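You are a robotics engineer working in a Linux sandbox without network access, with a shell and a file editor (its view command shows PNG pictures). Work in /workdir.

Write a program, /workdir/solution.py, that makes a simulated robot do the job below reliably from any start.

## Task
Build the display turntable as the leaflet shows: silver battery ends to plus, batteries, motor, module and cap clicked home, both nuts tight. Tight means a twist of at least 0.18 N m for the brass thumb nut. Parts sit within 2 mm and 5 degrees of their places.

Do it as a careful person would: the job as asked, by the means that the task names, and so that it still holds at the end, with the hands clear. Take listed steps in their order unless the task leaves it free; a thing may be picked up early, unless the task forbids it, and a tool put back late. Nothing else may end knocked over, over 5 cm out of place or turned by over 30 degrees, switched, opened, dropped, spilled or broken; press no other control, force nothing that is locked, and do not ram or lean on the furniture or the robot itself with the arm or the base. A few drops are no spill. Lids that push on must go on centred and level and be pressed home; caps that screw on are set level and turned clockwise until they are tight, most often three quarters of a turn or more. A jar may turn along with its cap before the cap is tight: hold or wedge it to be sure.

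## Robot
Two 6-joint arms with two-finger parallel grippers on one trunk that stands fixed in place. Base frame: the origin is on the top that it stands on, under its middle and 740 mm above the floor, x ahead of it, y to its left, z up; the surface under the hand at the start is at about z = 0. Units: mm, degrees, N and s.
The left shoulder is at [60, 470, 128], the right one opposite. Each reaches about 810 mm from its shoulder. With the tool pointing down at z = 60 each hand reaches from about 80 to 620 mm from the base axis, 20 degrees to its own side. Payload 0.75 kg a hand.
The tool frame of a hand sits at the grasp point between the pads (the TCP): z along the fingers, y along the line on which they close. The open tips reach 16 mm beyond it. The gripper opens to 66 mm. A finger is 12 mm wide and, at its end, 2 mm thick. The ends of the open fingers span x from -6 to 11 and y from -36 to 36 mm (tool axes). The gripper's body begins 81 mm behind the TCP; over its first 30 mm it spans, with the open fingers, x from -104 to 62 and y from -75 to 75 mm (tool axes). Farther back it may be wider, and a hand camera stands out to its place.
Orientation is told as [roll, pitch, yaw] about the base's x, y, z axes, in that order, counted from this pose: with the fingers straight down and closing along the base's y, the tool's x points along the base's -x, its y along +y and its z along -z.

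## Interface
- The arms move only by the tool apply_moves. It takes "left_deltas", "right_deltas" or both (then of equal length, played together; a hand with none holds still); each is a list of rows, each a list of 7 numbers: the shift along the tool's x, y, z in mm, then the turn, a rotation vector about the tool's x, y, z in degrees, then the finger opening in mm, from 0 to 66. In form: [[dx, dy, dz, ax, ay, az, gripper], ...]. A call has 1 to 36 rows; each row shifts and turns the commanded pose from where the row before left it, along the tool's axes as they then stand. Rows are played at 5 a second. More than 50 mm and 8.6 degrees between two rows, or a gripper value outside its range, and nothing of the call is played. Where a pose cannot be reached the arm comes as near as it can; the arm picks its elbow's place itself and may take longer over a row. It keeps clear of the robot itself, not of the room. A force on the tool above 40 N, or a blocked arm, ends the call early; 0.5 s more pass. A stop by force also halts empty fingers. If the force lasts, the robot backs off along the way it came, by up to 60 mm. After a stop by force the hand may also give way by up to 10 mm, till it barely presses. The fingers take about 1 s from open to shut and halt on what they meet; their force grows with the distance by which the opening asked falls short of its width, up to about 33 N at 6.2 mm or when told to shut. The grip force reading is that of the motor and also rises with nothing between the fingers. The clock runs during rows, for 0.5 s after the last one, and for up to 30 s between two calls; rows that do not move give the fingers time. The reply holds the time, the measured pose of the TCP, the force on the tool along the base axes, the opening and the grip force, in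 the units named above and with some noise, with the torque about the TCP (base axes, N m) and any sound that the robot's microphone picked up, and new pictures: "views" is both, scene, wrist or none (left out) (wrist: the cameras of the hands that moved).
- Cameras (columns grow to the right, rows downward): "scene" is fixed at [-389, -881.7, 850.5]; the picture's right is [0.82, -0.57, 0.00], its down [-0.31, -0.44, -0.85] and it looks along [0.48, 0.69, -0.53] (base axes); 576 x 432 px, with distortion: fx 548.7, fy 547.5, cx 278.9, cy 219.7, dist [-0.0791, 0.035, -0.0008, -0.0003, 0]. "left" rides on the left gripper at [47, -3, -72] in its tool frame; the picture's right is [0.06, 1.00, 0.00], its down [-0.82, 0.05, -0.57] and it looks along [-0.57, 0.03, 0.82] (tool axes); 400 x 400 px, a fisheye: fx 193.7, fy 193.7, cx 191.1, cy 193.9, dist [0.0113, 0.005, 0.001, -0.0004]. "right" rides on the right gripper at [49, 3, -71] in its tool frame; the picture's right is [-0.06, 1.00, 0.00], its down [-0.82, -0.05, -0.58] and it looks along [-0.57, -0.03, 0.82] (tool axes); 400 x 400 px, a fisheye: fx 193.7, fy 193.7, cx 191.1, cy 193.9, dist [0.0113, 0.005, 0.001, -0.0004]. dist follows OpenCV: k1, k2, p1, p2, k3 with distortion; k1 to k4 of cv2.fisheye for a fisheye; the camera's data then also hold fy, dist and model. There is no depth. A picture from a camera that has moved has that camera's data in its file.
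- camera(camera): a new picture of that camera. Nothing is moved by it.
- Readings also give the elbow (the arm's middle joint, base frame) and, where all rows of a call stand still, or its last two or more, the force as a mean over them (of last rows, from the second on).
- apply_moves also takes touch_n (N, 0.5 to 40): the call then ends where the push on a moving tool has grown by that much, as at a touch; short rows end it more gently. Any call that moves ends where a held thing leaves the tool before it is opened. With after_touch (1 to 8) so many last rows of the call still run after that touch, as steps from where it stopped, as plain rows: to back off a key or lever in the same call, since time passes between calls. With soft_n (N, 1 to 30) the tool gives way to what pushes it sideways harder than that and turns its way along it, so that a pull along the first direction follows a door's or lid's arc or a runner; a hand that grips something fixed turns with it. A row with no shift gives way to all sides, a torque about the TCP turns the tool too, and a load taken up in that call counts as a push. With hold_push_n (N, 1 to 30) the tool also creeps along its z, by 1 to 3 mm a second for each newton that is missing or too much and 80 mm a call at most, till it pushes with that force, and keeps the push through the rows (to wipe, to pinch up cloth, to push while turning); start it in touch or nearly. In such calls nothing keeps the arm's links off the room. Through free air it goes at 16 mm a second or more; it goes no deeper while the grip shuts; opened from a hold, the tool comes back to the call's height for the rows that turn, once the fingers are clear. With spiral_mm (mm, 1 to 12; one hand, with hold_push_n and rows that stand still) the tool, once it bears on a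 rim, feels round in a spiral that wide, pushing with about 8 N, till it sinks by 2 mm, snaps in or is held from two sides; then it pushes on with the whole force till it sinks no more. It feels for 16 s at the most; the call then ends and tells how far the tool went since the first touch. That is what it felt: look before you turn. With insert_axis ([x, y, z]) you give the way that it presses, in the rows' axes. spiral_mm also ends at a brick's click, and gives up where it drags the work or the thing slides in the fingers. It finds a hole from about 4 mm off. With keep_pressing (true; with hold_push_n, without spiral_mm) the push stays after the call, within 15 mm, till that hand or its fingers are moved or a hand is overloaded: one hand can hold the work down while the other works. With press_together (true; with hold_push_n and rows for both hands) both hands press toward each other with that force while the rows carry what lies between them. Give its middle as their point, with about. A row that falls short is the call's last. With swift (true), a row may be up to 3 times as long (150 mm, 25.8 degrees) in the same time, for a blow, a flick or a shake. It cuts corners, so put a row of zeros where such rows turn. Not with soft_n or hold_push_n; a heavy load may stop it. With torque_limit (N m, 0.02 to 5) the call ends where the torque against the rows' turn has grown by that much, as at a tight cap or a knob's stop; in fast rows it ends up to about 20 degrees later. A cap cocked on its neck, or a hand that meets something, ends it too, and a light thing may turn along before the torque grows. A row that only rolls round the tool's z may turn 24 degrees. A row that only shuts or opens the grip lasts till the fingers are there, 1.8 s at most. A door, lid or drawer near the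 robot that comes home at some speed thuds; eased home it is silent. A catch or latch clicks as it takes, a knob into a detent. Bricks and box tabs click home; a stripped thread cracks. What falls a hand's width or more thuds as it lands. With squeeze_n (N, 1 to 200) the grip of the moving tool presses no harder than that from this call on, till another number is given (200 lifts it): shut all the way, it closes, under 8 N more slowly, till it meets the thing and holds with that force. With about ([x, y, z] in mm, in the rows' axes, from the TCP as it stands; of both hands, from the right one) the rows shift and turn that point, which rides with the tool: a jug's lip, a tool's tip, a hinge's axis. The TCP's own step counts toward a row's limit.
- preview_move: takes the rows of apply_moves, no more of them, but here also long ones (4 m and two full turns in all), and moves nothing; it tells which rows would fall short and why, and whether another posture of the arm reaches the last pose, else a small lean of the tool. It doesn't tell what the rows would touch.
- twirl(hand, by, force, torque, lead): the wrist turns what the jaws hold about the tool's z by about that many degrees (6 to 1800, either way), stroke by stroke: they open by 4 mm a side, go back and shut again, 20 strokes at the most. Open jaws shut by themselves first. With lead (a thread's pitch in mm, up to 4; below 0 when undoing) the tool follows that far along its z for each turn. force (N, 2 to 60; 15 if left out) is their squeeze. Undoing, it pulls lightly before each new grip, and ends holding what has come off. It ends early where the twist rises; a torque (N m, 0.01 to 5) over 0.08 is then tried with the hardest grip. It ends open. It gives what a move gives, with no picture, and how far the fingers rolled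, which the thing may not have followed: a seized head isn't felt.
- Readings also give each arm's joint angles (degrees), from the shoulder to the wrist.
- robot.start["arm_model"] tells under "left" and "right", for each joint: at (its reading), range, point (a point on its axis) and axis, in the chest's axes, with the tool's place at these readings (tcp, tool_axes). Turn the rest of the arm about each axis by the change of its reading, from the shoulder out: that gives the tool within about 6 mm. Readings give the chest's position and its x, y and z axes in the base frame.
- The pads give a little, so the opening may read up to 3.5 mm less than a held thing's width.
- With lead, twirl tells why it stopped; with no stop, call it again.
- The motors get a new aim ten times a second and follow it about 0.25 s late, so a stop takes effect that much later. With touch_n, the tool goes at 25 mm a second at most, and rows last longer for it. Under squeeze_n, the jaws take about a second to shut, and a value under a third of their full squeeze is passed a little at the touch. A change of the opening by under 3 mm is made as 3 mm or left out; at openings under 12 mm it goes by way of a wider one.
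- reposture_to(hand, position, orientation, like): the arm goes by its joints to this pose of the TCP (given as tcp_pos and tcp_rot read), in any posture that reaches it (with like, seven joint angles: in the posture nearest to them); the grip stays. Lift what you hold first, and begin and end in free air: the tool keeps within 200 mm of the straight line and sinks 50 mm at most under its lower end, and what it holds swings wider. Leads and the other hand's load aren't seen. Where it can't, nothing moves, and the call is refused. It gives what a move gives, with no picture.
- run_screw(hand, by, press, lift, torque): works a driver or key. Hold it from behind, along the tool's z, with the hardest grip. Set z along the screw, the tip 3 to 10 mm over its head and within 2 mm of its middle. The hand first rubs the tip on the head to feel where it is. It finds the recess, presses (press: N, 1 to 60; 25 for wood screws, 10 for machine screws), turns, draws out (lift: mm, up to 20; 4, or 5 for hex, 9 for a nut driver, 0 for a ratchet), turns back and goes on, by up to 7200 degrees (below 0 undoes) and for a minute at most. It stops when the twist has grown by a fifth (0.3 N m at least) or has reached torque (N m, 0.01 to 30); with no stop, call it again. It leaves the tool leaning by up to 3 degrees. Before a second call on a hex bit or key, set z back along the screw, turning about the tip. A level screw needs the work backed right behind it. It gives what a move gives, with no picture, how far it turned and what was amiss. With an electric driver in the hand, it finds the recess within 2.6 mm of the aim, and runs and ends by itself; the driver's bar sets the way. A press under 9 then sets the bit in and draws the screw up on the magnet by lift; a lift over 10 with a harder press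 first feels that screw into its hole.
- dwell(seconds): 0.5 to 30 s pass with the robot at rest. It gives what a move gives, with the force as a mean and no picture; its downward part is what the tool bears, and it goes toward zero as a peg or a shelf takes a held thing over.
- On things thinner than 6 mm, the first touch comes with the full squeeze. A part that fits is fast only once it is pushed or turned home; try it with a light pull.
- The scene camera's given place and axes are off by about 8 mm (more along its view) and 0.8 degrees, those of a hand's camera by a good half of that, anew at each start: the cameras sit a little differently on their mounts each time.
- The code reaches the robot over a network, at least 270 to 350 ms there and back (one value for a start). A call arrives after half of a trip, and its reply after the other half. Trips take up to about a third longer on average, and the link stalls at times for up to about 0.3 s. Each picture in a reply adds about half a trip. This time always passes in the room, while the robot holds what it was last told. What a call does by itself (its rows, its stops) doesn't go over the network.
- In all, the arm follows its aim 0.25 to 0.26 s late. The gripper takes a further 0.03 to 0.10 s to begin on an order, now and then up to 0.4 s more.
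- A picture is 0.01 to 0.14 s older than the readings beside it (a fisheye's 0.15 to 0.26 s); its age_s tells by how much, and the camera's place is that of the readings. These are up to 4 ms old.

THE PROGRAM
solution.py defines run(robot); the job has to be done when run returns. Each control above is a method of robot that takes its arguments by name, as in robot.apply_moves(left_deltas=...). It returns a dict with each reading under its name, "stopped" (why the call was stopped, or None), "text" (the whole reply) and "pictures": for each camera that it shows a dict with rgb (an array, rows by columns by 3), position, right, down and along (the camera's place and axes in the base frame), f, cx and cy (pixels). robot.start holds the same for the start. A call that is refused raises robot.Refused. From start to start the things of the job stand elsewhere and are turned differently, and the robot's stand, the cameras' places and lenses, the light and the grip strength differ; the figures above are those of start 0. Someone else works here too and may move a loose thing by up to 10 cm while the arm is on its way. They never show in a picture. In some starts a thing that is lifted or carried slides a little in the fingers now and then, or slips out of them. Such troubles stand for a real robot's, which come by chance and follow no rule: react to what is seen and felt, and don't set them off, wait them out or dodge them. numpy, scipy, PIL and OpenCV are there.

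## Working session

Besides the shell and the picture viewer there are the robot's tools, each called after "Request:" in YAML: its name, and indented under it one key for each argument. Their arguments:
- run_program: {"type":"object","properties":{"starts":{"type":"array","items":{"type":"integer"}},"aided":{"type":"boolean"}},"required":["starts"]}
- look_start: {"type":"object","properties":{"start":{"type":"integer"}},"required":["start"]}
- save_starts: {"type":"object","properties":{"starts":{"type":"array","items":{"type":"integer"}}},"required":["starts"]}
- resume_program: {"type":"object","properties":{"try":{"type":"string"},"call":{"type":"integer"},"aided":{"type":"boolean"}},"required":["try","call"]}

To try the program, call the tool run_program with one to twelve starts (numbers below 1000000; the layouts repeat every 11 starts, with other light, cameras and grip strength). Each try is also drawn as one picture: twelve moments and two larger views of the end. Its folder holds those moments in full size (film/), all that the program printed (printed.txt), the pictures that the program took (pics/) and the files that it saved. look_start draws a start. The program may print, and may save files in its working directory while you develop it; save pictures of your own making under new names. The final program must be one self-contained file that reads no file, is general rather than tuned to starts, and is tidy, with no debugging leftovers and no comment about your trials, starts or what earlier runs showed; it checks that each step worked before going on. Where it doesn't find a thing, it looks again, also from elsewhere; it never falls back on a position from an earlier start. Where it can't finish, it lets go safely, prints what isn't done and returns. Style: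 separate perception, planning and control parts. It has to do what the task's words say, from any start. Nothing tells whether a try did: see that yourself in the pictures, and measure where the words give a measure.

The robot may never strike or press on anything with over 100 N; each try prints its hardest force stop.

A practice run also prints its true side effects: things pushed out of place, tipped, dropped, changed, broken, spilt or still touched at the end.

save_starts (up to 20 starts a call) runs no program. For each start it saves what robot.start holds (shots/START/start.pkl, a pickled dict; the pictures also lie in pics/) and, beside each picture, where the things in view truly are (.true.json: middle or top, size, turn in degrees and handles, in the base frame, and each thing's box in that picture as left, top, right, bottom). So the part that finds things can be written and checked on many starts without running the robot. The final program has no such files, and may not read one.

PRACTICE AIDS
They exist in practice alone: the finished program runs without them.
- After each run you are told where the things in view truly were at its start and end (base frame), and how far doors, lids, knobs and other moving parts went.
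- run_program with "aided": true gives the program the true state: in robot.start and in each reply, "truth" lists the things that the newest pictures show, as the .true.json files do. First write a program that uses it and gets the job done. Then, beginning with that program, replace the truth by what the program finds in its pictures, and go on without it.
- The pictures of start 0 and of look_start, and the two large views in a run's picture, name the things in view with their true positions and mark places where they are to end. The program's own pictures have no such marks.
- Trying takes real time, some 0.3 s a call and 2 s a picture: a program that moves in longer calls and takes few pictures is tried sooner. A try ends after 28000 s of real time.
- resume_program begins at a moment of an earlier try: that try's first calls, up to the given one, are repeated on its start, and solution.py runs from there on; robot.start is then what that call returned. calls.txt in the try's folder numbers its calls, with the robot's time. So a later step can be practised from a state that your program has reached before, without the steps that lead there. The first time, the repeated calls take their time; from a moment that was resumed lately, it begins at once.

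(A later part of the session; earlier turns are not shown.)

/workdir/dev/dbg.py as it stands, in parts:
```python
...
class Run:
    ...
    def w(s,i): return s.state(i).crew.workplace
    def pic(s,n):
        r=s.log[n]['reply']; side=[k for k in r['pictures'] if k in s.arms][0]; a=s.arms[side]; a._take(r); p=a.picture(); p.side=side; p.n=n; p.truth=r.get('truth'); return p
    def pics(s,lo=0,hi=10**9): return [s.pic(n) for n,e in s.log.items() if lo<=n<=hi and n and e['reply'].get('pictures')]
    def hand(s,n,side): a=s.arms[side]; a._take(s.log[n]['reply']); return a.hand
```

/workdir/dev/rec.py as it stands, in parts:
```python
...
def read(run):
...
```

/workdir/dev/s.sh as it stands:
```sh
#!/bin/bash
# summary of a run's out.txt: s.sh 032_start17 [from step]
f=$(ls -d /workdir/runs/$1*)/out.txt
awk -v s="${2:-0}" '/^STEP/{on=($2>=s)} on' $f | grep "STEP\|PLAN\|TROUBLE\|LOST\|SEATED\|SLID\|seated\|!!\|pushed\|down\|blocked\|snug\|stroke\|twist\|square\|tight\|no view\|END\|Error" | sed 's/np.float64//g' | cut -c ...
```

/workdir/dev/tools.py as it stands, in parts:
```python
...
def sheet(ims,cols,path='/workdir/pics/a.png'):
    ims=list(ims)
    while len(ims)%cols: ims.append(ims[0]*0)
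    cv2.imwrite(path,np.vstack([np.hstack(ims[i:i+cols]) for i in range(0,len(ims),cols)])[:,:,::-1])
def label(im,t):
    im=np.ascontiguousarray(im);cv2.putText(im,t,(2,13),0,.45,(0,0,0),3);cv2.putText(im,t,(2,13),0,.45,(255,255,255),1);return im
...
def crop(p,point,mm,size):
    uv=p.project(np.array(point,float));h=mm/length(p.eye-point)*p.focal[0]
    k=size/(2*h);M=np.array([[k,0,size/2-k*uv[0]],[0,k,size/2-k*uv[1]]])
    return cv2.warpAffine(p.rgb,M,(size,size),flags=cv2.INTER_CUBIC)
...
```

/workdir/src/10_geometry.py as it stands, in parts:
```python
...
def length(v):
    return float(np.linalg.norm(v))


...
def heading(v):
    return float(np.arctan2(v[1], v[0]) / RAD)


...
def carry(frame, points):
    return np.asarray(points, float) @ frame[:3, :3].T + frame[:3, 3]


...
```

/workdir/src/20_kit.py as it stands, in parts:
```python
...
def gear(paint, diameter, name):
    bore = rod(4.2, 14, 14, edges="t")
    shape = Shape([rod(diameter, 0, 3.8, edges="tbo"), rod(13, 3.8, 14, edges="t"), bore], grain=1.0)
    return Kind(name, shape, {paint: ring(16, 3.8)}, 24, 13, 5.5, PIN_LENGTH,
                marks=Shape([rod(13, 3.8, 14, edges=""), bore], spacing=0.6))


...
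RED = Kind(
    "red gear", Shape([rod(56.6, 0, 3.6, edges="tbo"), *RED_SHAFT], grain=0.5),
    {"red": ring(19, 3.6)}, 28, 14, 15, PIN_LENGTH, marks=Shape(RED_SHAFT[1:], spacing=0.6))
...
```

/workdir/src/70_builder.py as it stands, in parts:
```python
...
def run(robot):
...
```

```bash
cd /workdir; cat dev/dbg.py dev/tools.py
```

```text
"""helpers for full runs: R=Run('029_start14'); R.pic(n) -> Picture of call n; R.w(step)"""
from tools import *
import glob,pickle,lib
KINDS={k.name:k for k,_ in LEAFLET}
class U(pickle.Unpickler):
    def persistent_load(s,i): return None if i[0]=='robot' else getattr(lib,i[1]) if i[0]=='class' else KINDS[i[1]]
class Run:
    def __init__(s,run,lo=0,hi=10**9):
        s.dir=glob.glob(f'/workdir/runs/{run}*')[0]; s.log={}; s.notes=[]
        with open(s.dir+'/log.pkl','rb') as f:
            while True:
                try: e=pickle.load(f)
                except (EOFError,pickle.UnpicklingError): break
                if e["name"].startswith("note"): s.notes.append(e)
                elif lo<=e["n"]<=hi and e["reply"]: s.log[e["n"]]=e
                if e['n']>hi: break
        s.b=s.state(min(int(p.split('_')[-1][:-4]) for p in glob.glob(s.dir+'/state_*.pkl')))
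        s.arms={a.side:a for a in s.b.crew.arms}
    def state(s,i): return U(open(f'{s.dir}/state_{i}.pkl','rb')).load()
    def w(s,i): return s.state(i).crew.workplace
    def pic(s,n):
        r=s.log[n]['reply']; side=[k for k in r['pictures'] if k in s.arms][0]; a=s.arms[side]; a._take(r); p=a.picture(); p.side=side; p.n=n; p.truth=r.get('truth'); return p
    def pics(s,lo=0,hi=10**9): return [s.pic(n) for n,e in s.log.items() if lo<=n<=hi and n and e['reply'].get('pictures')]
    def hand(s,n,side): a=s.arms[side]; a._take(s.log[n]['reply']); return a.hand
from lib import *
import lib, rec, pickle, time
np.set_printoptions(precision=2,suppress=True,linewidth=200)
class Fake:
    def __init__(s,start): s.start=start
def pictures_of(log):
    """arms, [(side, Picture, entry)]"""
    arms={s:Arm(Fake(log[0]['reply']),s) for s in('left','right')};out=[]
    for e in log:
        r=e['reply']
        if not r or 'left_tcp_pos' not in r: continue
        for s,c in r['pictures'].items():
            if s in arms:
                a=arms[s];a._take(r);out.append((s,Picture(c,a.joints,a.width,a.calibration),e))
    return arms,out
def draw(p,items,k=3,crop=True,size=None,pad=25):
    im=cv2.resize(p.rgb,None,fx=k,fy=k,interpolation=cv2.INTER_CUBIC);U=[]
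    for it,col in zip(items,[(255,0,255),(0,255,0),(0,255,255),(255,255,0)]*9):
        sh,fr=it[:2];c=visible_contour(sh,fr,p,it[2] if len(it)>2 else ());uv=p.project(carry(fr,c[0]));U.append(uv)
        for a in uv: cv2.circle(im,tuple(((a+.5)*k-.5).round().astype(int)),1 if k>4 else 0,col,-1)
    if crop and len(U[0]):
        m=(U[0].min(0)+U[0].max(0))/2*k;h=int((np.ptp(U[0],axis=0).max()/2+pad)*k)
        im=cv2.getRectSubPix(im,(2*h,2*h),(float(round(m[0]))+.5,float(round(m[1]))+.5))
    return cv2.resize(im,(size,size),interpolation=cv2.INTER_AREA) if size else im
def sheet(ims,cols,path='/workdir/pics/a.png'):
    ims=list(ims)
    while len(ims)%cols: ims.append(ims[0]*0)
    cv2.imwrite(path,np.vstack([np.hstack(ims[i:i+cols]) for i in range(0,len(ims),cols)])[:,:,::-1])
def label(im,t):
    im=np.ascontiguousarray(im);cv2.putText(im,t,(2,13),0,.45,(0,0,0),3);cv2.putText(im,t,(2,13),0,.45,(255,255,255),1);return im
def calibrated(run):
    """arms, pictures with the note of their call; calibration redone from 'calib' pictures"""
    import os
    log=rec.read(run);arms,P=pictures_of(log)
    notes={e['n']:e for e in log if e['name'].startswith('note')}
    cache=f'/workdir/dev/cal_{run}.pkl'
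    if os.path.exists(cache): vals=pickle.load(open(cache,'rb'))
    else:
        vals={}
        for side,a in arms.items():
            c=a.calibration;ps=[(p,e) for s,p,e in P if s==side]
            f=find_fingers(ps[0][0]);c.add_fingers(ps[0][0],f);c.solve()
            for p,e in ps:
                if notes.get(e['n'],{}).get('name')!='note:calib': continue
                p.locate(c)
                f=(c.chassis_views and search_chassis(p,[c.chassis])) or search_chassis(p,chassis_guesses(p))
                if f: c.add_chassis(p,f);c.solve()
            vals[side]=c.values
        pickle.dump(vals,open(cache,'wb'))
    out=[]
    for s,a in arms.items(): a.calibration.adopt(vals[s])
    for s,p,e in P:
        p.locate(arms[s].calibration);p.side=s;p.n=e['n'];n=notes.get(e['n'],{})
        p.tag=n.get('name','note:')[5:];p.thing=n.get('args',{}).get('thing');p.truth=e['reply'].get('truth');out.append(p)
    return arms,out
def crop(p,point,mm,size):
    uv=p.project(np.array(point,float));h=mm/length(p.eye-point)*p.focal[0]
    k=size/(2*h);M=np.array([[k,0,size/2-k*uv[0]],[0,k,size/2-k*uv[1]]])
    return cv2.warpAffine(p.rgb,M,(size,size),flags=cv2.INTER_CUBIC)
def uncache(ps):
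    for p in ps:
        p._slopes={}
        for k in('light','tone','paints'): p.__dict__.pop(k,None)
def ground_view(p,centre,size,height,scale):
    pts,px=p.plan(centre,size,height,scale); return cv2.remap(p.rgb,px,None,cv2.INTER_LINEAR),px,pts
def finger_mask(p): return p.clear
```

```bash
cd /workdir
grep -h "square" runs/036*/out.txt | cut -c1-120; for s in 22 23 24 27 29 30 31; do echo $s; awk '/^STEP 14/{on=1} /^STEP 15/{on=0} on' runs/036_start$s/out.txt | grep "  down" | tr -d '\n' | cut -c1-200; echo; done
cd dev; cat > t90.py <<'EOF'
from dbg import *
import re
ims=[]
for s in (22,23,24,27,29,30,31):
    t=open(f'/workdir/runs/036_start{s}/out.txt').read(); n=int(re.search(r'STEP 14 platter call (\d+)',t).group(1))
    R=Run(f'036_start{s}',n,n+12); w=R.w(14); gear=[p for p in w.built if p.kind is RED][0]
    ps=R.pics(n+1,n+12)[:2]
    tr=[x for x in ps[0].truth if 'red d' in x['name']]; ch=[x for x in ps[0].truth if 'chassis' in x['name']]
    print(s,[(x['yaw'],x['centre']) for x in tr],[x['yaw'] for x in ch],heading(w.chassis[:3,0]))
    top=carry(gear.pose,48*Z)
    ims+=[label(crop(p,top,20,280),f'{s} {p.n}') for p in ps]
sheet(ims,6)
EOF
python3 t90.py
```

```text
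  square [(0.41, 88.2), (0.37, 24.6), (0.4, 74.7), (0.43, 77.4), (0.41, 78.9), (0.43, 82.8)]
  square [(0.44, 35.1), (0.45, 36.6), (0.46, 38.5), (0.5, 40.4), (0.43, 25.3), (0.4, 23.0)]
  square [(0.47, 51.0), (0.48, 52.4), (0.48, 53.9), (0.35, 76.7), (0.32, 0.2), (0.48, 50.0)]
  square [(0.44, 73.0), (0.51, 62.8), (0.51, 63.4), (0.52, 64.7), (0.5, 66.0), (0.51, 67.8)]
  square [(0.43, 39.1), (0.54, 65.7), (0.53, 66.5), (0.54, 67.3), (0.41, 83.3), (0.41, 26.9)]
  square [(0.5, 52.5), (0.51, 52.9), (0.5, 53.3), (0.47, 54.5), (0.45, 57.6), (0.51, 52.1)]
  square [(0.53, 26.3), (0.5, 33.7), (0.54, 35.5), (0.55, 22.9), (0.56, 23.7), (0.56, 24.8)]
22
  down 17.14   down 17.14   down 18.52   down 18.62   down 16.73   down 17.43   down 16.72   down 18.43   down 16.43   down 16.52   down 16.23   down 16.40   down 16.43   down 18.12   down 16.42   dow

23
  down 15.66   down 0.42 

24
  down 0.26 

27
  down 2.51 

29
  down 2.42 

30
  down 0.99 

31
  down 17.58   down 17.18   down 17.76   down 18.28   down 17.15   down 18.57   down 18.20   down 17.38   down 17.19   down 17.29   down 17.29   down 17.24   down 18.58   down 18.32   down 17.89   dow

22 [(-79.0, [313.0, 110.0, 84.0])] [] -0.09154441301849946
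23 [(30.0, [362.0, 111.0, 84.0])] [] 0.5319282273089563
24 [(-44.0, [363.0, 10.0, 84.0])] [-90.0] -0.1366401182375528
27 [(-22.0, [362.0, 10.0, 84.0])] [] -1.1801256511114273
29 [(154.0, [363.0, 110.0, 84.0])] [] -0.544574283605124
30 [(-126.0, [362.0, 110.0, 84.0])] [-90.0] 0.20358320359528143
31 [(-155.0, [363.0, 111.0, 84.0])] [-90.0] 1.6470590636170843
```

View /workdir/pics/a.png

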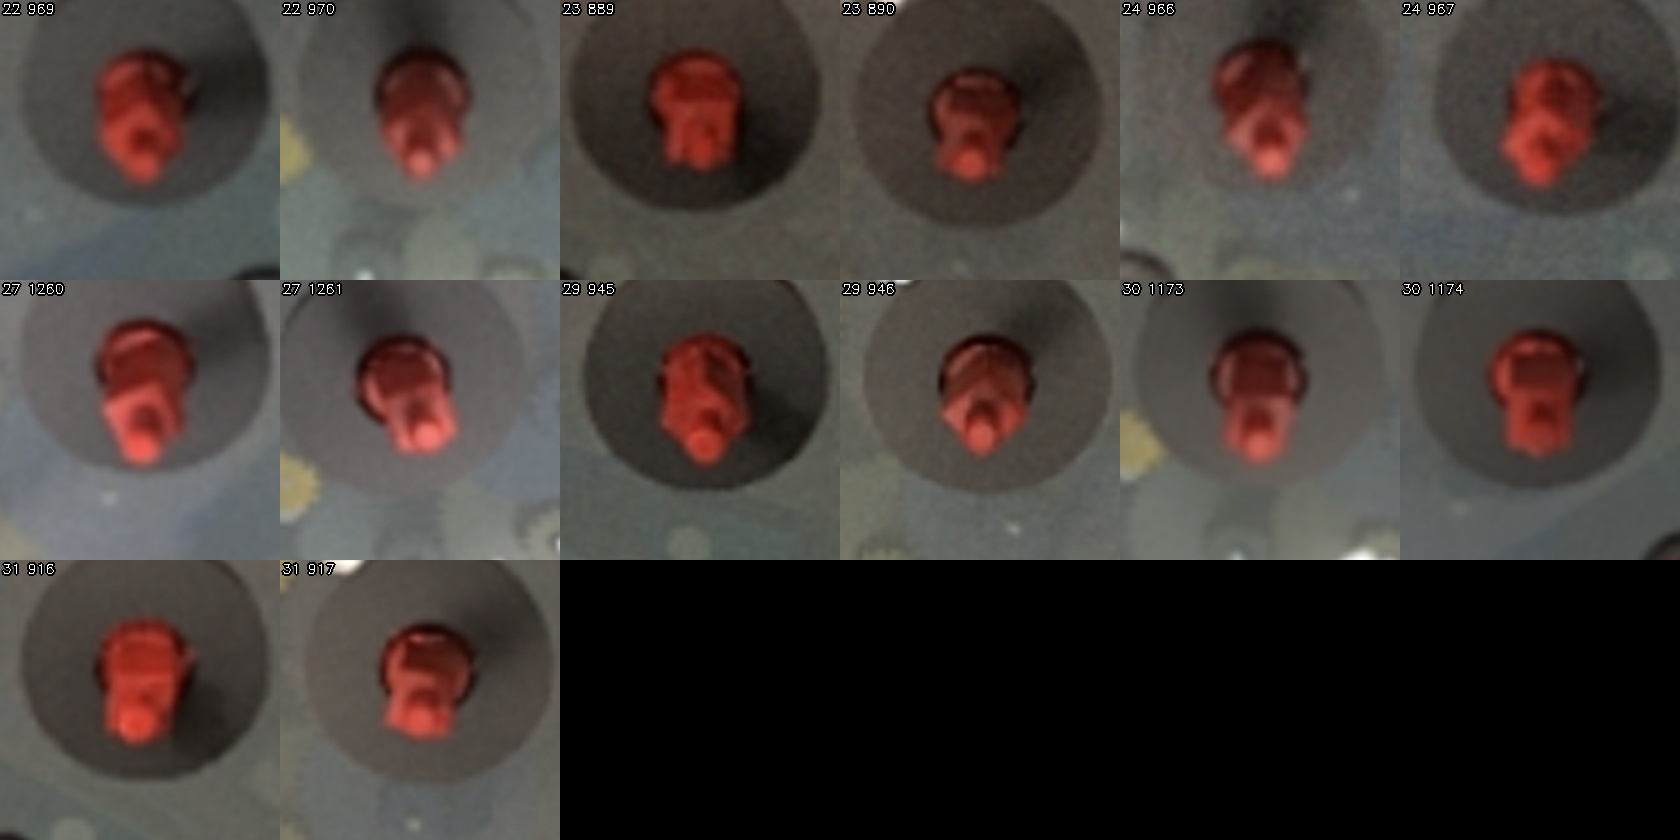

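```bash
cd /workdir/dev; cat > t91.py <<'EOF'
from dbg import *
import re
ims=[]
for s in (22,23,24,27,29,30,31):
    t=open(f'/workdir/runs/036_start{s}/out.txt').read(); n=int(re.search(r'STEP 14 platter call (\d+)',t).group(1))
    R=Run(f'036_start{s}',n,n+75); w=R.w(14)
    ps=R.pics(n+1,n+75)[2:]
    row=[]
    for p in ps:
        tr=[x for x in p.truth if 'platter' in x['name']]
        if not tr: continue
        c=np.array(tr[0]['centre']); 
        if length(p.eye-c)>230: continue
        row.append(label(crop(p,c+(0,0,8),22,200),f"{s} {p.n} {tr[0]['yaw']%90:.0f}"))
    ims+=(row+[row[0]*0]*8)[:8]
    for e in R.notes:
        if e['name']=='note:inhand' and e['args']['kind']=='platter' and n<=e['n']<=n+75:
            p=R.pic(e['n']); tr=[x for x in p.truth if 'platter' in x['name']]
            print(s,e['n'],round(heading((p.hand@e['args']['held'])[:3,0])%90,1),tr and tr[0]['yaw']%90)
sheet(ims,8)
EOF
python3 t91.py
```

```text
22 988 44.6 46.0
22 1019 83.1 36.0
22 1034 82.9 36.0
23 907 29.7 29.0
23 937 39.8 39.0
23 953 40.3 39.0
24 983 49.4 49.0
27 1297 64.2 72.0
29 964 74.5 75.0
29 996 66.0 67.0
30 1191 51.7 51.0
31 935 44.6 43.0
31 969 24.8 69.0
31 984 24.6 69.0
```

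View /workdir/pics/a.png

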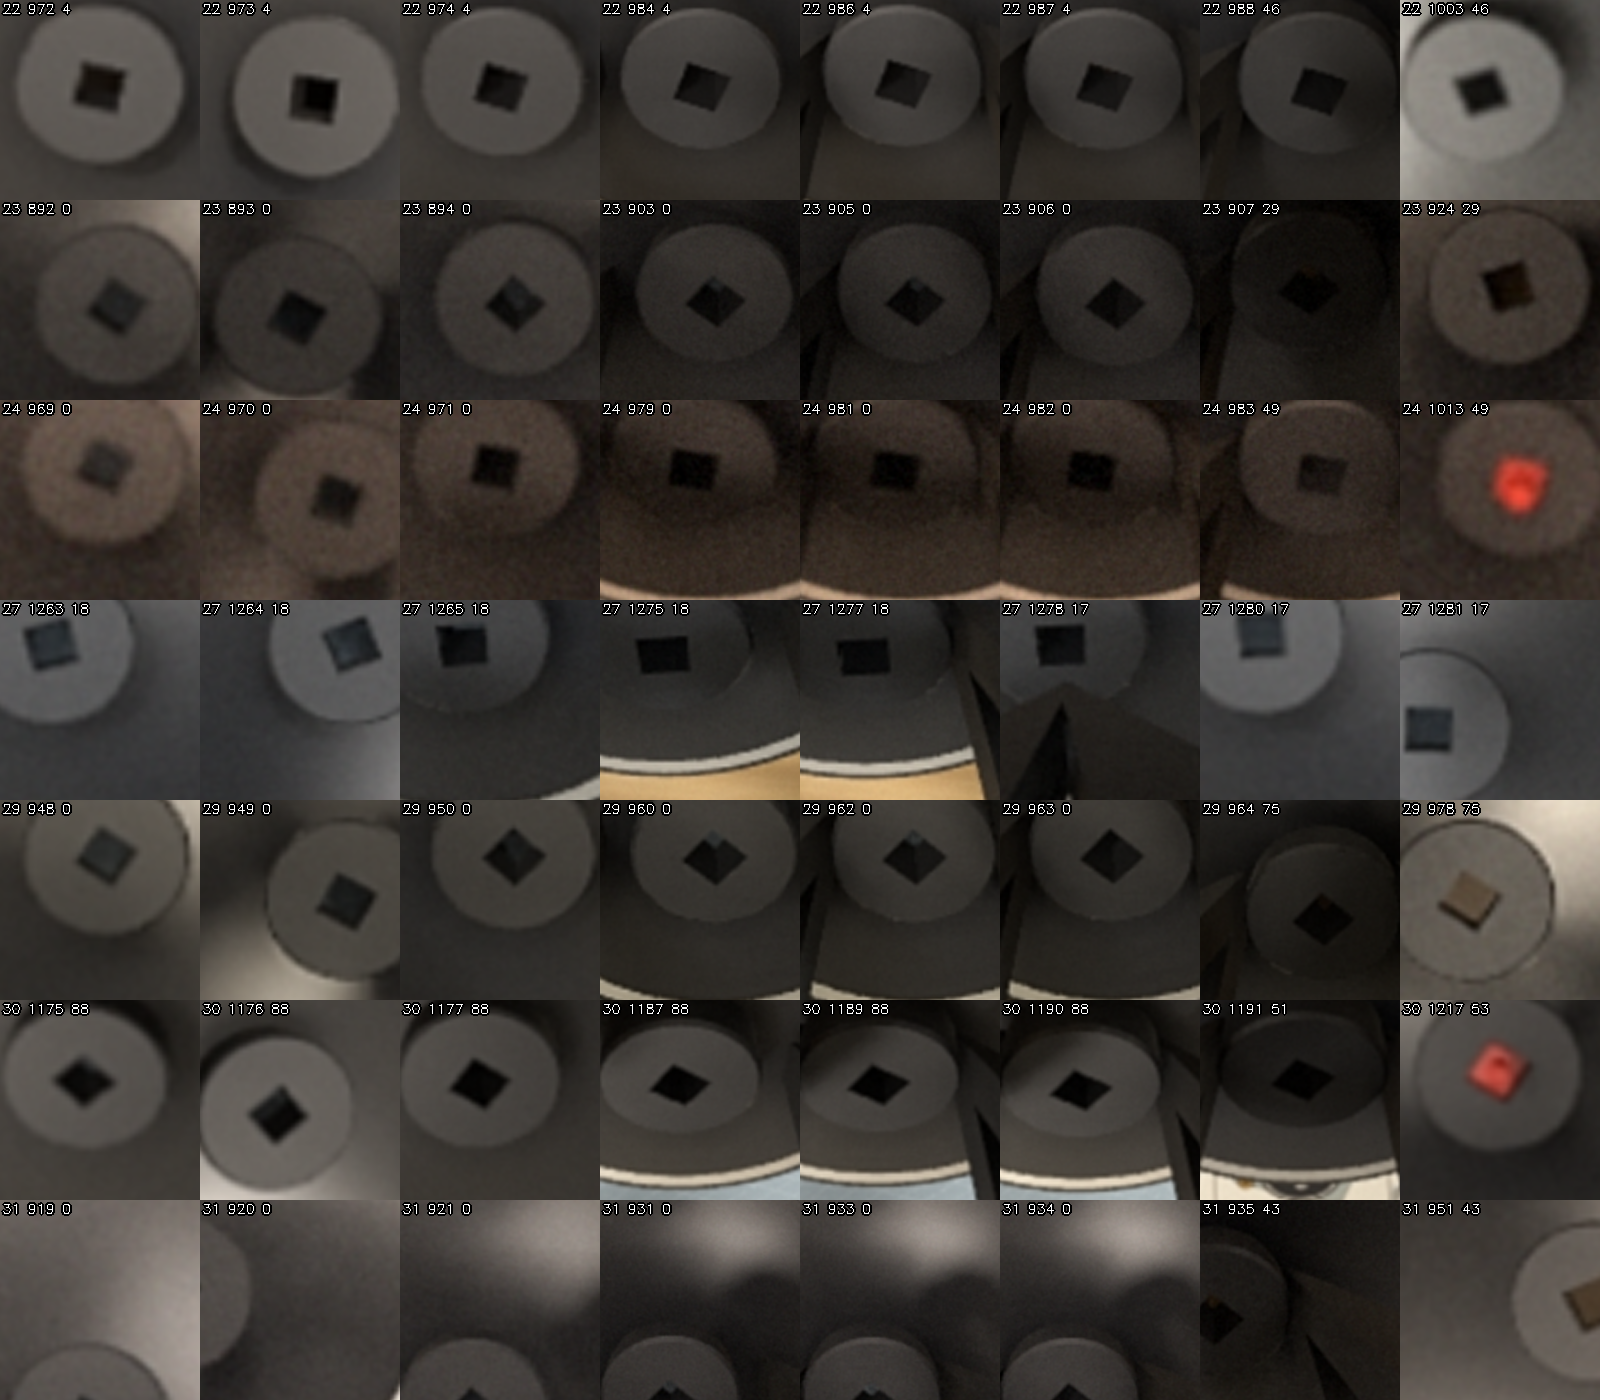

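```bash
cd /workdir; for s in 22 23 24 25 26 27 28 29 30 31 32; do echo -n "$s: "; awk '/^STEP 8 /{on=1} /^STEP 9 /{on=0} on' runs/036_start$s/out.txt | grep "  chassis" | sed 's/.*\] //' | head -8| tr '\n' '|'; echo; done; echo; grep -h "  chassis" runs/036*/out.txt | sed 's/.*\] //' | awk '{b=int($1*10); n[b]++} END{for(k in n) print k/10, n[k]}' | sort -n; dev/s.sh 036_start25 8 170 | head -30
```

```text
22: 0.29 355|
23: 0.23 347|
24: 0.18 341|0.22 329|
25: 0.19 367|
26: 
27: 0.28 323|
28: 0.16 323|0.19 291|0.18 317|0.19 298|0.16 316|0.16 321|0.15 318|
29: 0.45 294|
30: 0.24 331|
31: 0.28 351|0.28 356|
32: 0.22 320|0.17 314|0.17 325|0.19 340|0.20 321|0.19 314|0.17 326|0.18 342|

0.1 17
0.2 9
0.4 1
0.5 46
0.6 262
0.7 95
0.8 3
STEP 8 top plate call 922 sim 1052.90 wall 632.72 cpu 46.88
PLAN top plate left 2.57 (7.0, 40) None
  SLID [ 0.08  0.06 -5.15 -0.31  0.28  0.03]
TROUBLE the chassis is not where it was
  !! 944 ['heard: thud', 'stopped in row 27 (left hand): the held thing left the tool; the commanded pose is now the measured one'] [438.09 275.47 182.62] 0.00
LOST top plate [438.09 275.47 182.62] [122.65 317.75   0.23]
TROUBLE the top plate is not where it was seen
TROUBLE the top plate is not where it was seen
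TROUBLE the top plate is not where it was seen
TROUBLE the top plate is not where it was seen
  tight travel 98.28 [ 75.11 113.59 155.12] [ 84.7  176.86 165.  ] 2.50 19.82 18.82
TROUBLE the top plate is not where it was seen
TROUBLE the top plate is not where it was seen
TROUBLE the top plate is not where it was seen
    if reply['time_s']>CAP_S or TR[0]>CAP_T: raise RuntimeError('DEV CAP')
RuntimeError: DEV CAP
END 1047 905.07 cpu 107.12 MB 239
```

```bash
cd /workdir; awk '/^STEP 8 /{on=1} on' runs/036_start25/out.txt | grep -v glide | cut -c1-260 | head -60
```

```text
STEP 8 top plate call 922 sim 1052.90 wall 632.72 cpu 46.88
  inspect left [('top plate', [435.9, 304.5, 11.1], 0, np.float64(0.55))]
PLAN top plate left 2.57 (7.0, 40) None
  track [-0.28 -0.07  0.05  0.07  0.05 -0.03] 0.61 0.61 337
  track [ 0.8  -0.16  0.2   0.15  0.1   0.17] 0.62 0.62 261
  miss [-0.32  0.24 -0.43] [ 0.64 -0.8   2.81]
  closed 38.00 [-0.94  0.39  2.85]
  inhand [ 0.08  0.08 -5.17 -0.31  0.28  0.01] 0.23 0.63
  inhand [ 0.08  0.06 -5.15 -0.31  0.28  0.03] 0.22 0.63
  SLID [ 0.08  0.06 -5.15 -0.31  0.28  0.03]
    pic 942 held [ 2.77  0.05 25.31] tilt 0.65 w 38.00 [([314.0, -37.0, 158.0], 1)] 
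  inhand [-0.01 -0.01 -0.03  0.01 -0.03  0.  ] 0.63 0.63
    pic 943 held [ 2.77  0.05 25.31] tilt 0.87 w 38.00 [([316.0, -40.0, 135.0], 1)] 
  chassis [-0.12  0.07  0.03  0.01 -0.01  0.03] 0.19 367
TROUBLE the chassis is not where it was
  !! 944 ['heard: thud', 'stopped in row 27 (left hand): the held thing left the tool; the commanded pose is now the measured one'] [438.09 275.47 182.62] 0.00
LOST top plate [438.09 275.47 182.62] [122.65 317.75   0.23]
  inspect left []
TROUBLE the top plate is not where it was seen
  inspect left []
TROUBLE the top plate is not where it was seen
SURVEY 11 [('platter', [367.0, -268.0, 10.0], np.float64(0.81)), ('top plate', [437.0, 257.0, 15.0], np.float64(0.56)), ('nut', [310.0, 146.0, 9.0], np.float64(0.77)), ('nut', [274.0, 101.0, 11.0], np.float64(0.73)), ('cap', [331.0, -391.0, 9.0], np.float64(0.
  inspect left []
TROUBLE the top plate is not where it was seen
  inspect left []
TROUBLE the top plate is not where it was seen
  tight travel 98.28 [ 75.11 113.59 155.12] [ 84.7  176.86 165.  ] 2.50 19.82 18.82
SURVEY 14 [('platter', [367.0, -268.0, 9.0], np.float64(0.82)), ('nut', [311.0, 146.0, 10.0], np.float64(0.76)), ('nut', [275.0, 103.0, 10.0], np.float64(0.61)), ('cap', [330.0, -390.0, 9.0], np.float64(0.71)), ('ball', [205.0, 110.0, 10.0], np.float64(0.54)),
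SURVEY 15 [('platter', [367.0, -268.0, 9.0], np.float64(0.82)), ('top plate', [433.0, 258.0, 14.0], np.float64(0.53)), ('nut', [310.0, 146.0, 9.0], np.float64(0.81)), ('nut', [275.0, 102.0, 9.0], np.float64(0.77)), ('cap', [331.0, -391.0, 10.0], np.float64(0.7
  inspect left []
TROUBLE the top plate is not where it was seen
  inspect left []
TROUBLE the top plate is not where it was seen
SURVEY 16 [('platter', [367.0, -267.0, 9.0], np.float64(0.81)), ('top plate', [433.0, 255.0, 15.0], np.float64(0.35)), ('nut', [275.0, 103.0, 9.0], np.float64(0.8)), ('nut', [310.0, 146.0, 11.0], np.float64(0.76)), ('cap', [330.0, -391.0, 9.0], np.float64(0.77
  inspect left []
TROUBLE the top plate is not where it was seen
Traceback (most recent call last):
  File "solution.py", line 2500, in run
    else: _run(robot)
          ~~~~^^^^^^^
  File "solution.py", line 2434, in run
    builder.build()
    ~~~~~~~~~~~~~^^
  File "solution.py", line 2325, in build
    self.install(*self.steps[0])
    ~~~~~~~~~~~~^^^^^^^^^^^^^^^^
  File "solution.py", line 2467, in install
    _install(self,kind,seat)
    ~~~~~~~~^^^^^^^^^^^^^^^^
  File "solution.py", line 2331, in install
    seat = self.persist(lambda: self.deliver(kind, seat), 12)
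  File "solution.py", line 2341, in persist
    result = action()
  File "solution.py", line 2331, in <lambda>
    seat = self.persist(lambda: self.deliver(kind, seat), 12)
                                ~~~~~~~~~~~~^^^^^^^^^^^^
  File "solution.py", line 2355, in deliver
    arm, part = self.choose(kind, seat)
                ~~~~~~~~~~~^^^^^^^^^^^^
  File "solution.py", line 2394, in choose
```

```bash
cd /workdir/dev; cat > t92.py <<'EOF'
from dbg import *
R=Run('036_start25',920,975); ps=R.pics(920,975)
for p in ps:
    for t in p.truth:
        if 'plate' in t['name'] or 'ball' in t['name']: print(p.n,t['name'][:12],t['centre'],t['tilt'],t['yaw']) if p.n in(944,947,948,950) else 0
sheet([label(p.rgb.copy(),str(p.n)) for p in ps if p.n>940][:12],4)
EOF
python3 t92.py; tail -c 2500 ../runs/036_start25/printed.txt
```

```text
947 clear top pl [430.0, 259.0, 25.0] 5 -163.0
947 steel ball [432.0, 192.0, 17.0] 6 55.0
947 steel ball [203.0, 112.0, 17.0] 0 -179.0
947 steel ball [398.0, 191.0, 17.0] 30 -163.0
950 clear top pl [430.0, 259.0, 25.0] 5 -163.0
950 steel ball [203.0, 112.0, 17.0] 0 -179.0
Trying again: the white gear has moved.
Trying again: the white gear is not where it was seen.
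Trying again: the chassis is not where it was.
Trying again: the top plate is not where it was seen.
Trying again: the top plate is not where it was seen.
Trying again: the top plate is not where it was seen.
Trying again: the top plate is not where it was seen.
Trying again: the top plate is not where it was seen.
Trying again: the top plate is not where it was seen.
Trying again: the top plate is not where it was seen.
>CAP_S or TR[0]>CAP_T: raise RuntimeError('DEV CAP')
                                             ^^^^^^^^^^^^^^^^^^^^^^^^^^^^^
RuntimeError: DEV CAP
```

View /workdir/pics/a.png

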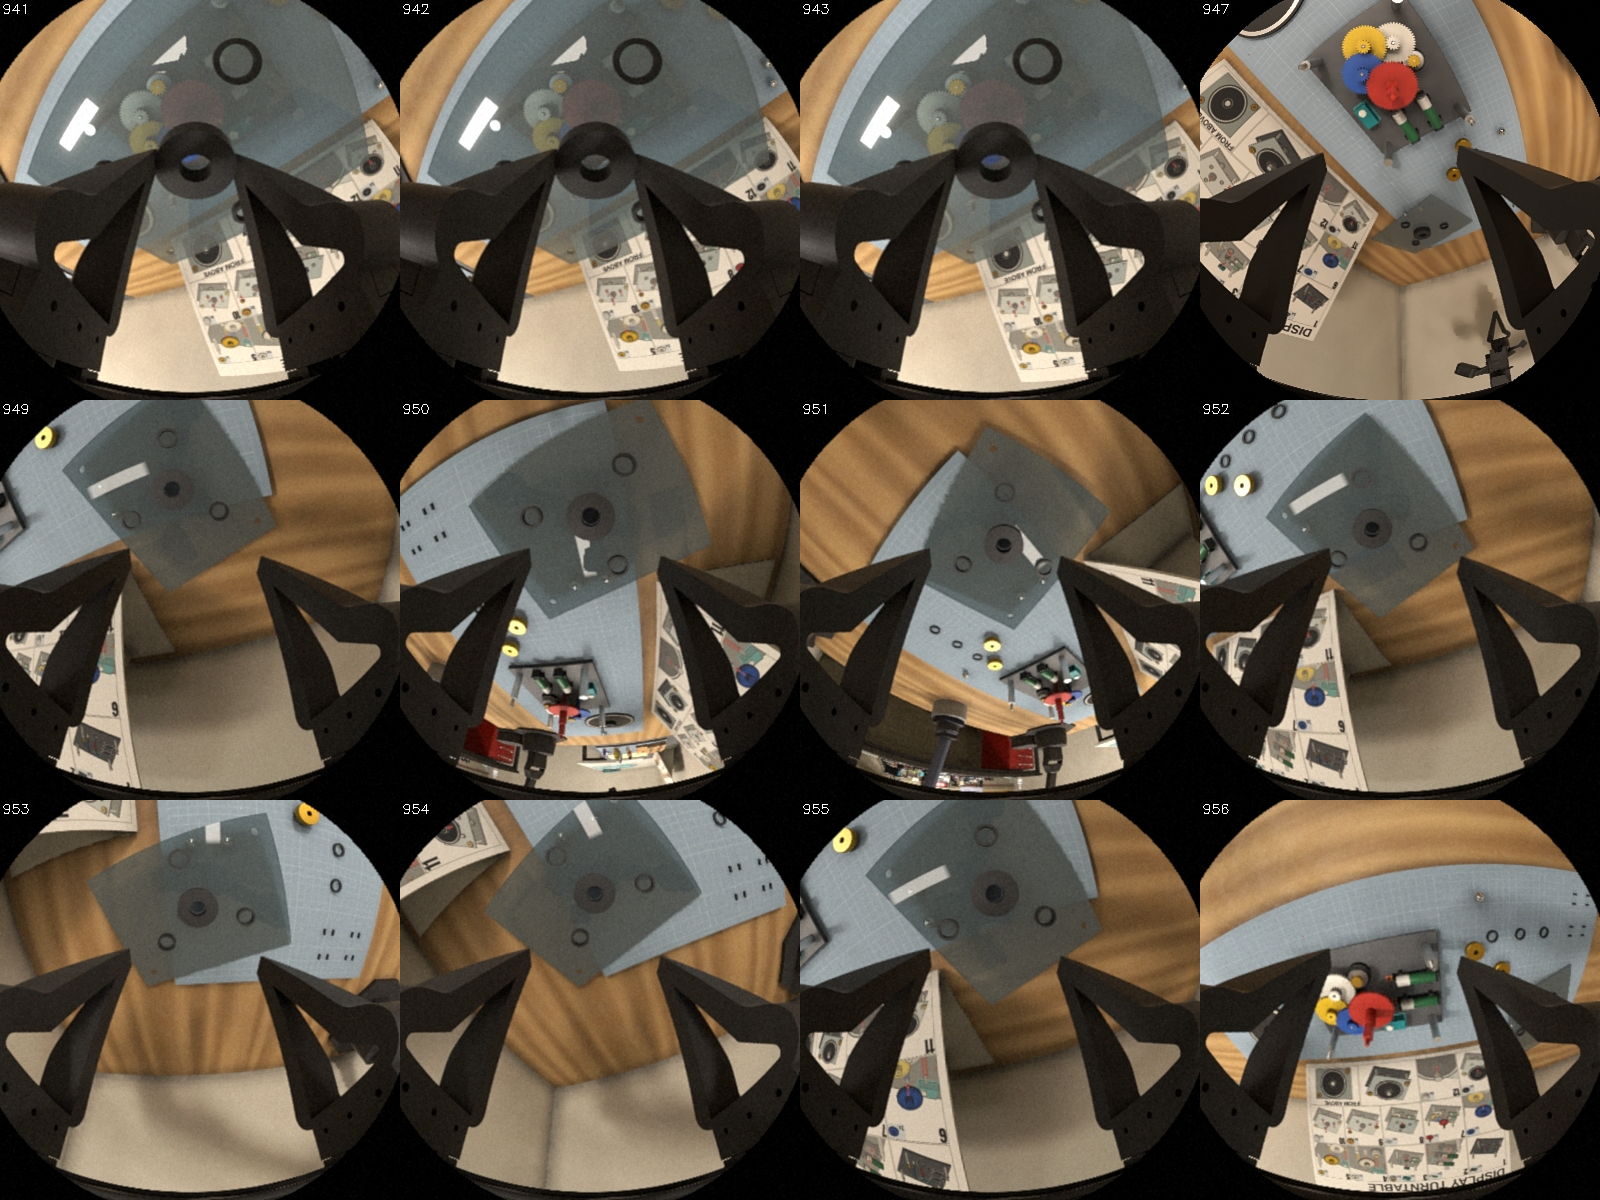

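```bash
cd /workdir; grep -H "held thing left\|slipped out\|^LOST\|  SLID" runs/03[3-6]*/out.txt | cut -c6-190 | sed 's/the commanded pose is now the measured one//; s/\/out.txt//' | grep -v "03[345].*SLID"; dev/s.sh 036_start28 8 120 | head -40; dev/s.sh 036_start27 14 140 | head -20
```

```text
036_start22:  SLID [  3.66   1.11   1.1    2.72 -10.45  -0.01]
036_start25:  SLID [ 0.74  0.08 -7.18 -0.01 -0.02  0.  ]
036_start25:  SLID [ 0.08  0.06 -5.15 -0.31  0.28  0.03]
036_start25:  !! 944 ['heard: thud', 'stopped in row 27 (left hand): the held thing left the tool; '] [438.09 275.47 182.62] 0.00
036_start25:LOST top plate [438.09 275.47 182.62] [122.65 317.75   0.23]
036_start27:  !! 1278 ['stopped in row 6 (right hand): the held thing left the tool; '] [ 490.82 -378.16   63.14] 0.00
036_start27:TROUBLE the right arm stopped: stopped in row 6 (right hand): the held thing left the tool; 
036_start27:LOST platter [ 490.82 -378.16   63.14] [ 141.8  -377.38    0.41]
036_start28:  SLID [-0.1   0.03 -2.51  0.03 -0.03 -0.17]
036_start28:  !! 919 ['stopped in row 6 (left hand): the held thing left the tool; '] [346.14 199.3  167.25] 0.00
036_start28:TROUBLE the left arm stopped: stopped in row 6 (left hand): the held thing left the tool; 
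036_start28:LOST top plate [346.14 199.3  167.25] [ 18.03 231.42   0.12]
036_start28:  SLID [ 0.05  0.04 -3.53  0.46 -0.59 -0.72]
036_start29:  SLID [-0.09 -0.04 -2.73  0.01  0.86 -0.01]
STEP 8 top plate call 825 sim 1256.70 wall 759.53 cpu 79.05
PLAN top plate left 2.03 (6.0, 40) None
TROUBLE the chassis is not where it was
  SLID [-0.1   0.03 -2.51  0.03 -0.03 -0.17]
PLAN top plate left 2.10 (6.0, 40) None
TROUBLE the chassis is not where it was
PLAN top plate left 2.10 (7.0, 40) None
  !! 919 ['stopped in row 6 (left hand): the held thing left the tool; the commanded pose is now the measured one'] [346
TROUBLE the left arm stopped: stopped in row 6 (left hand): the held thing left the tool; the commanded pose is now the 
LOST top plate [346.14 199.3  167.25] [ 18.03 231.42   0.12]
PLAN top plate left 2.10 (6.0, 40) None
TROUBLE the chassis is not where it was
PLAN top plate left 2.10 (6.0, 40) None
TROUBLE the chassis is not where it was
  SLID [ 0.05  0.04 -3.53  0.46 -0.59 -0.72]
PLAN top plate left 2.10 (6.0, 40) None
TROUBLE the chassis is not where it was
PLAN top plate left 2.10 (7.0, 40) None
TROUBLE the chassis is not where it was
PLAN top plate left 2.09 (7.0, 40) None
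TROUBLE the chassis is not where it was
    self.handler.put_down(arm, targets)
  File "solution.py", line 2129, in put_down
    if reply['time_s']>CAP_S or TR[0]>CAP_T: raise RuntimeError('DEV CAP')
RuntimeError: DEV CAP
END 1076 1150.96 cpu 132.78 MB 243
STEP 14 platter call 1258 sim 1955.10 wall 1229.67 cpu 70.72
  square [(0.44, 73.0), (0.51, 62.8), (0.51, 63.4), (0.52, 64.7), (0.5, 66.0), (0.51, 67.8)]
PLAN platter right 2.37 (14.0, 34) None
  !! 1278 ['stopped in row 6 (right hand): the held thing left the tool; the commanded pose is now the measured one'] [ 490.82 -378.16   63.
TROUBLE the right arm stopped: stopped in row 6 (right hand): the held thing left the tool; the commanded pose is now the measured one
LOST platter [ 490.82 -378.16   63.14] [ 141.8  -377.38    0.41]
PLAN platter right 2.38 (13.0, 34) None
  down 2.51 
  seated [ 0.06 -0.27  0.72  0.04 -0.44  0.62] 0.77 1.00 678
STEP 15 cap call 1327 sim 2092.70 wall 1308.69 cpu 74.35
PLAN cap right 4.22 (14.0, 22) None
  down 5.73 
  seated [-0.7  -0.43  0.5  -0.33  3.54  0.02] 0.70 1.00 156
END 1376 1368.81 cpu 76.07 MB 229
```

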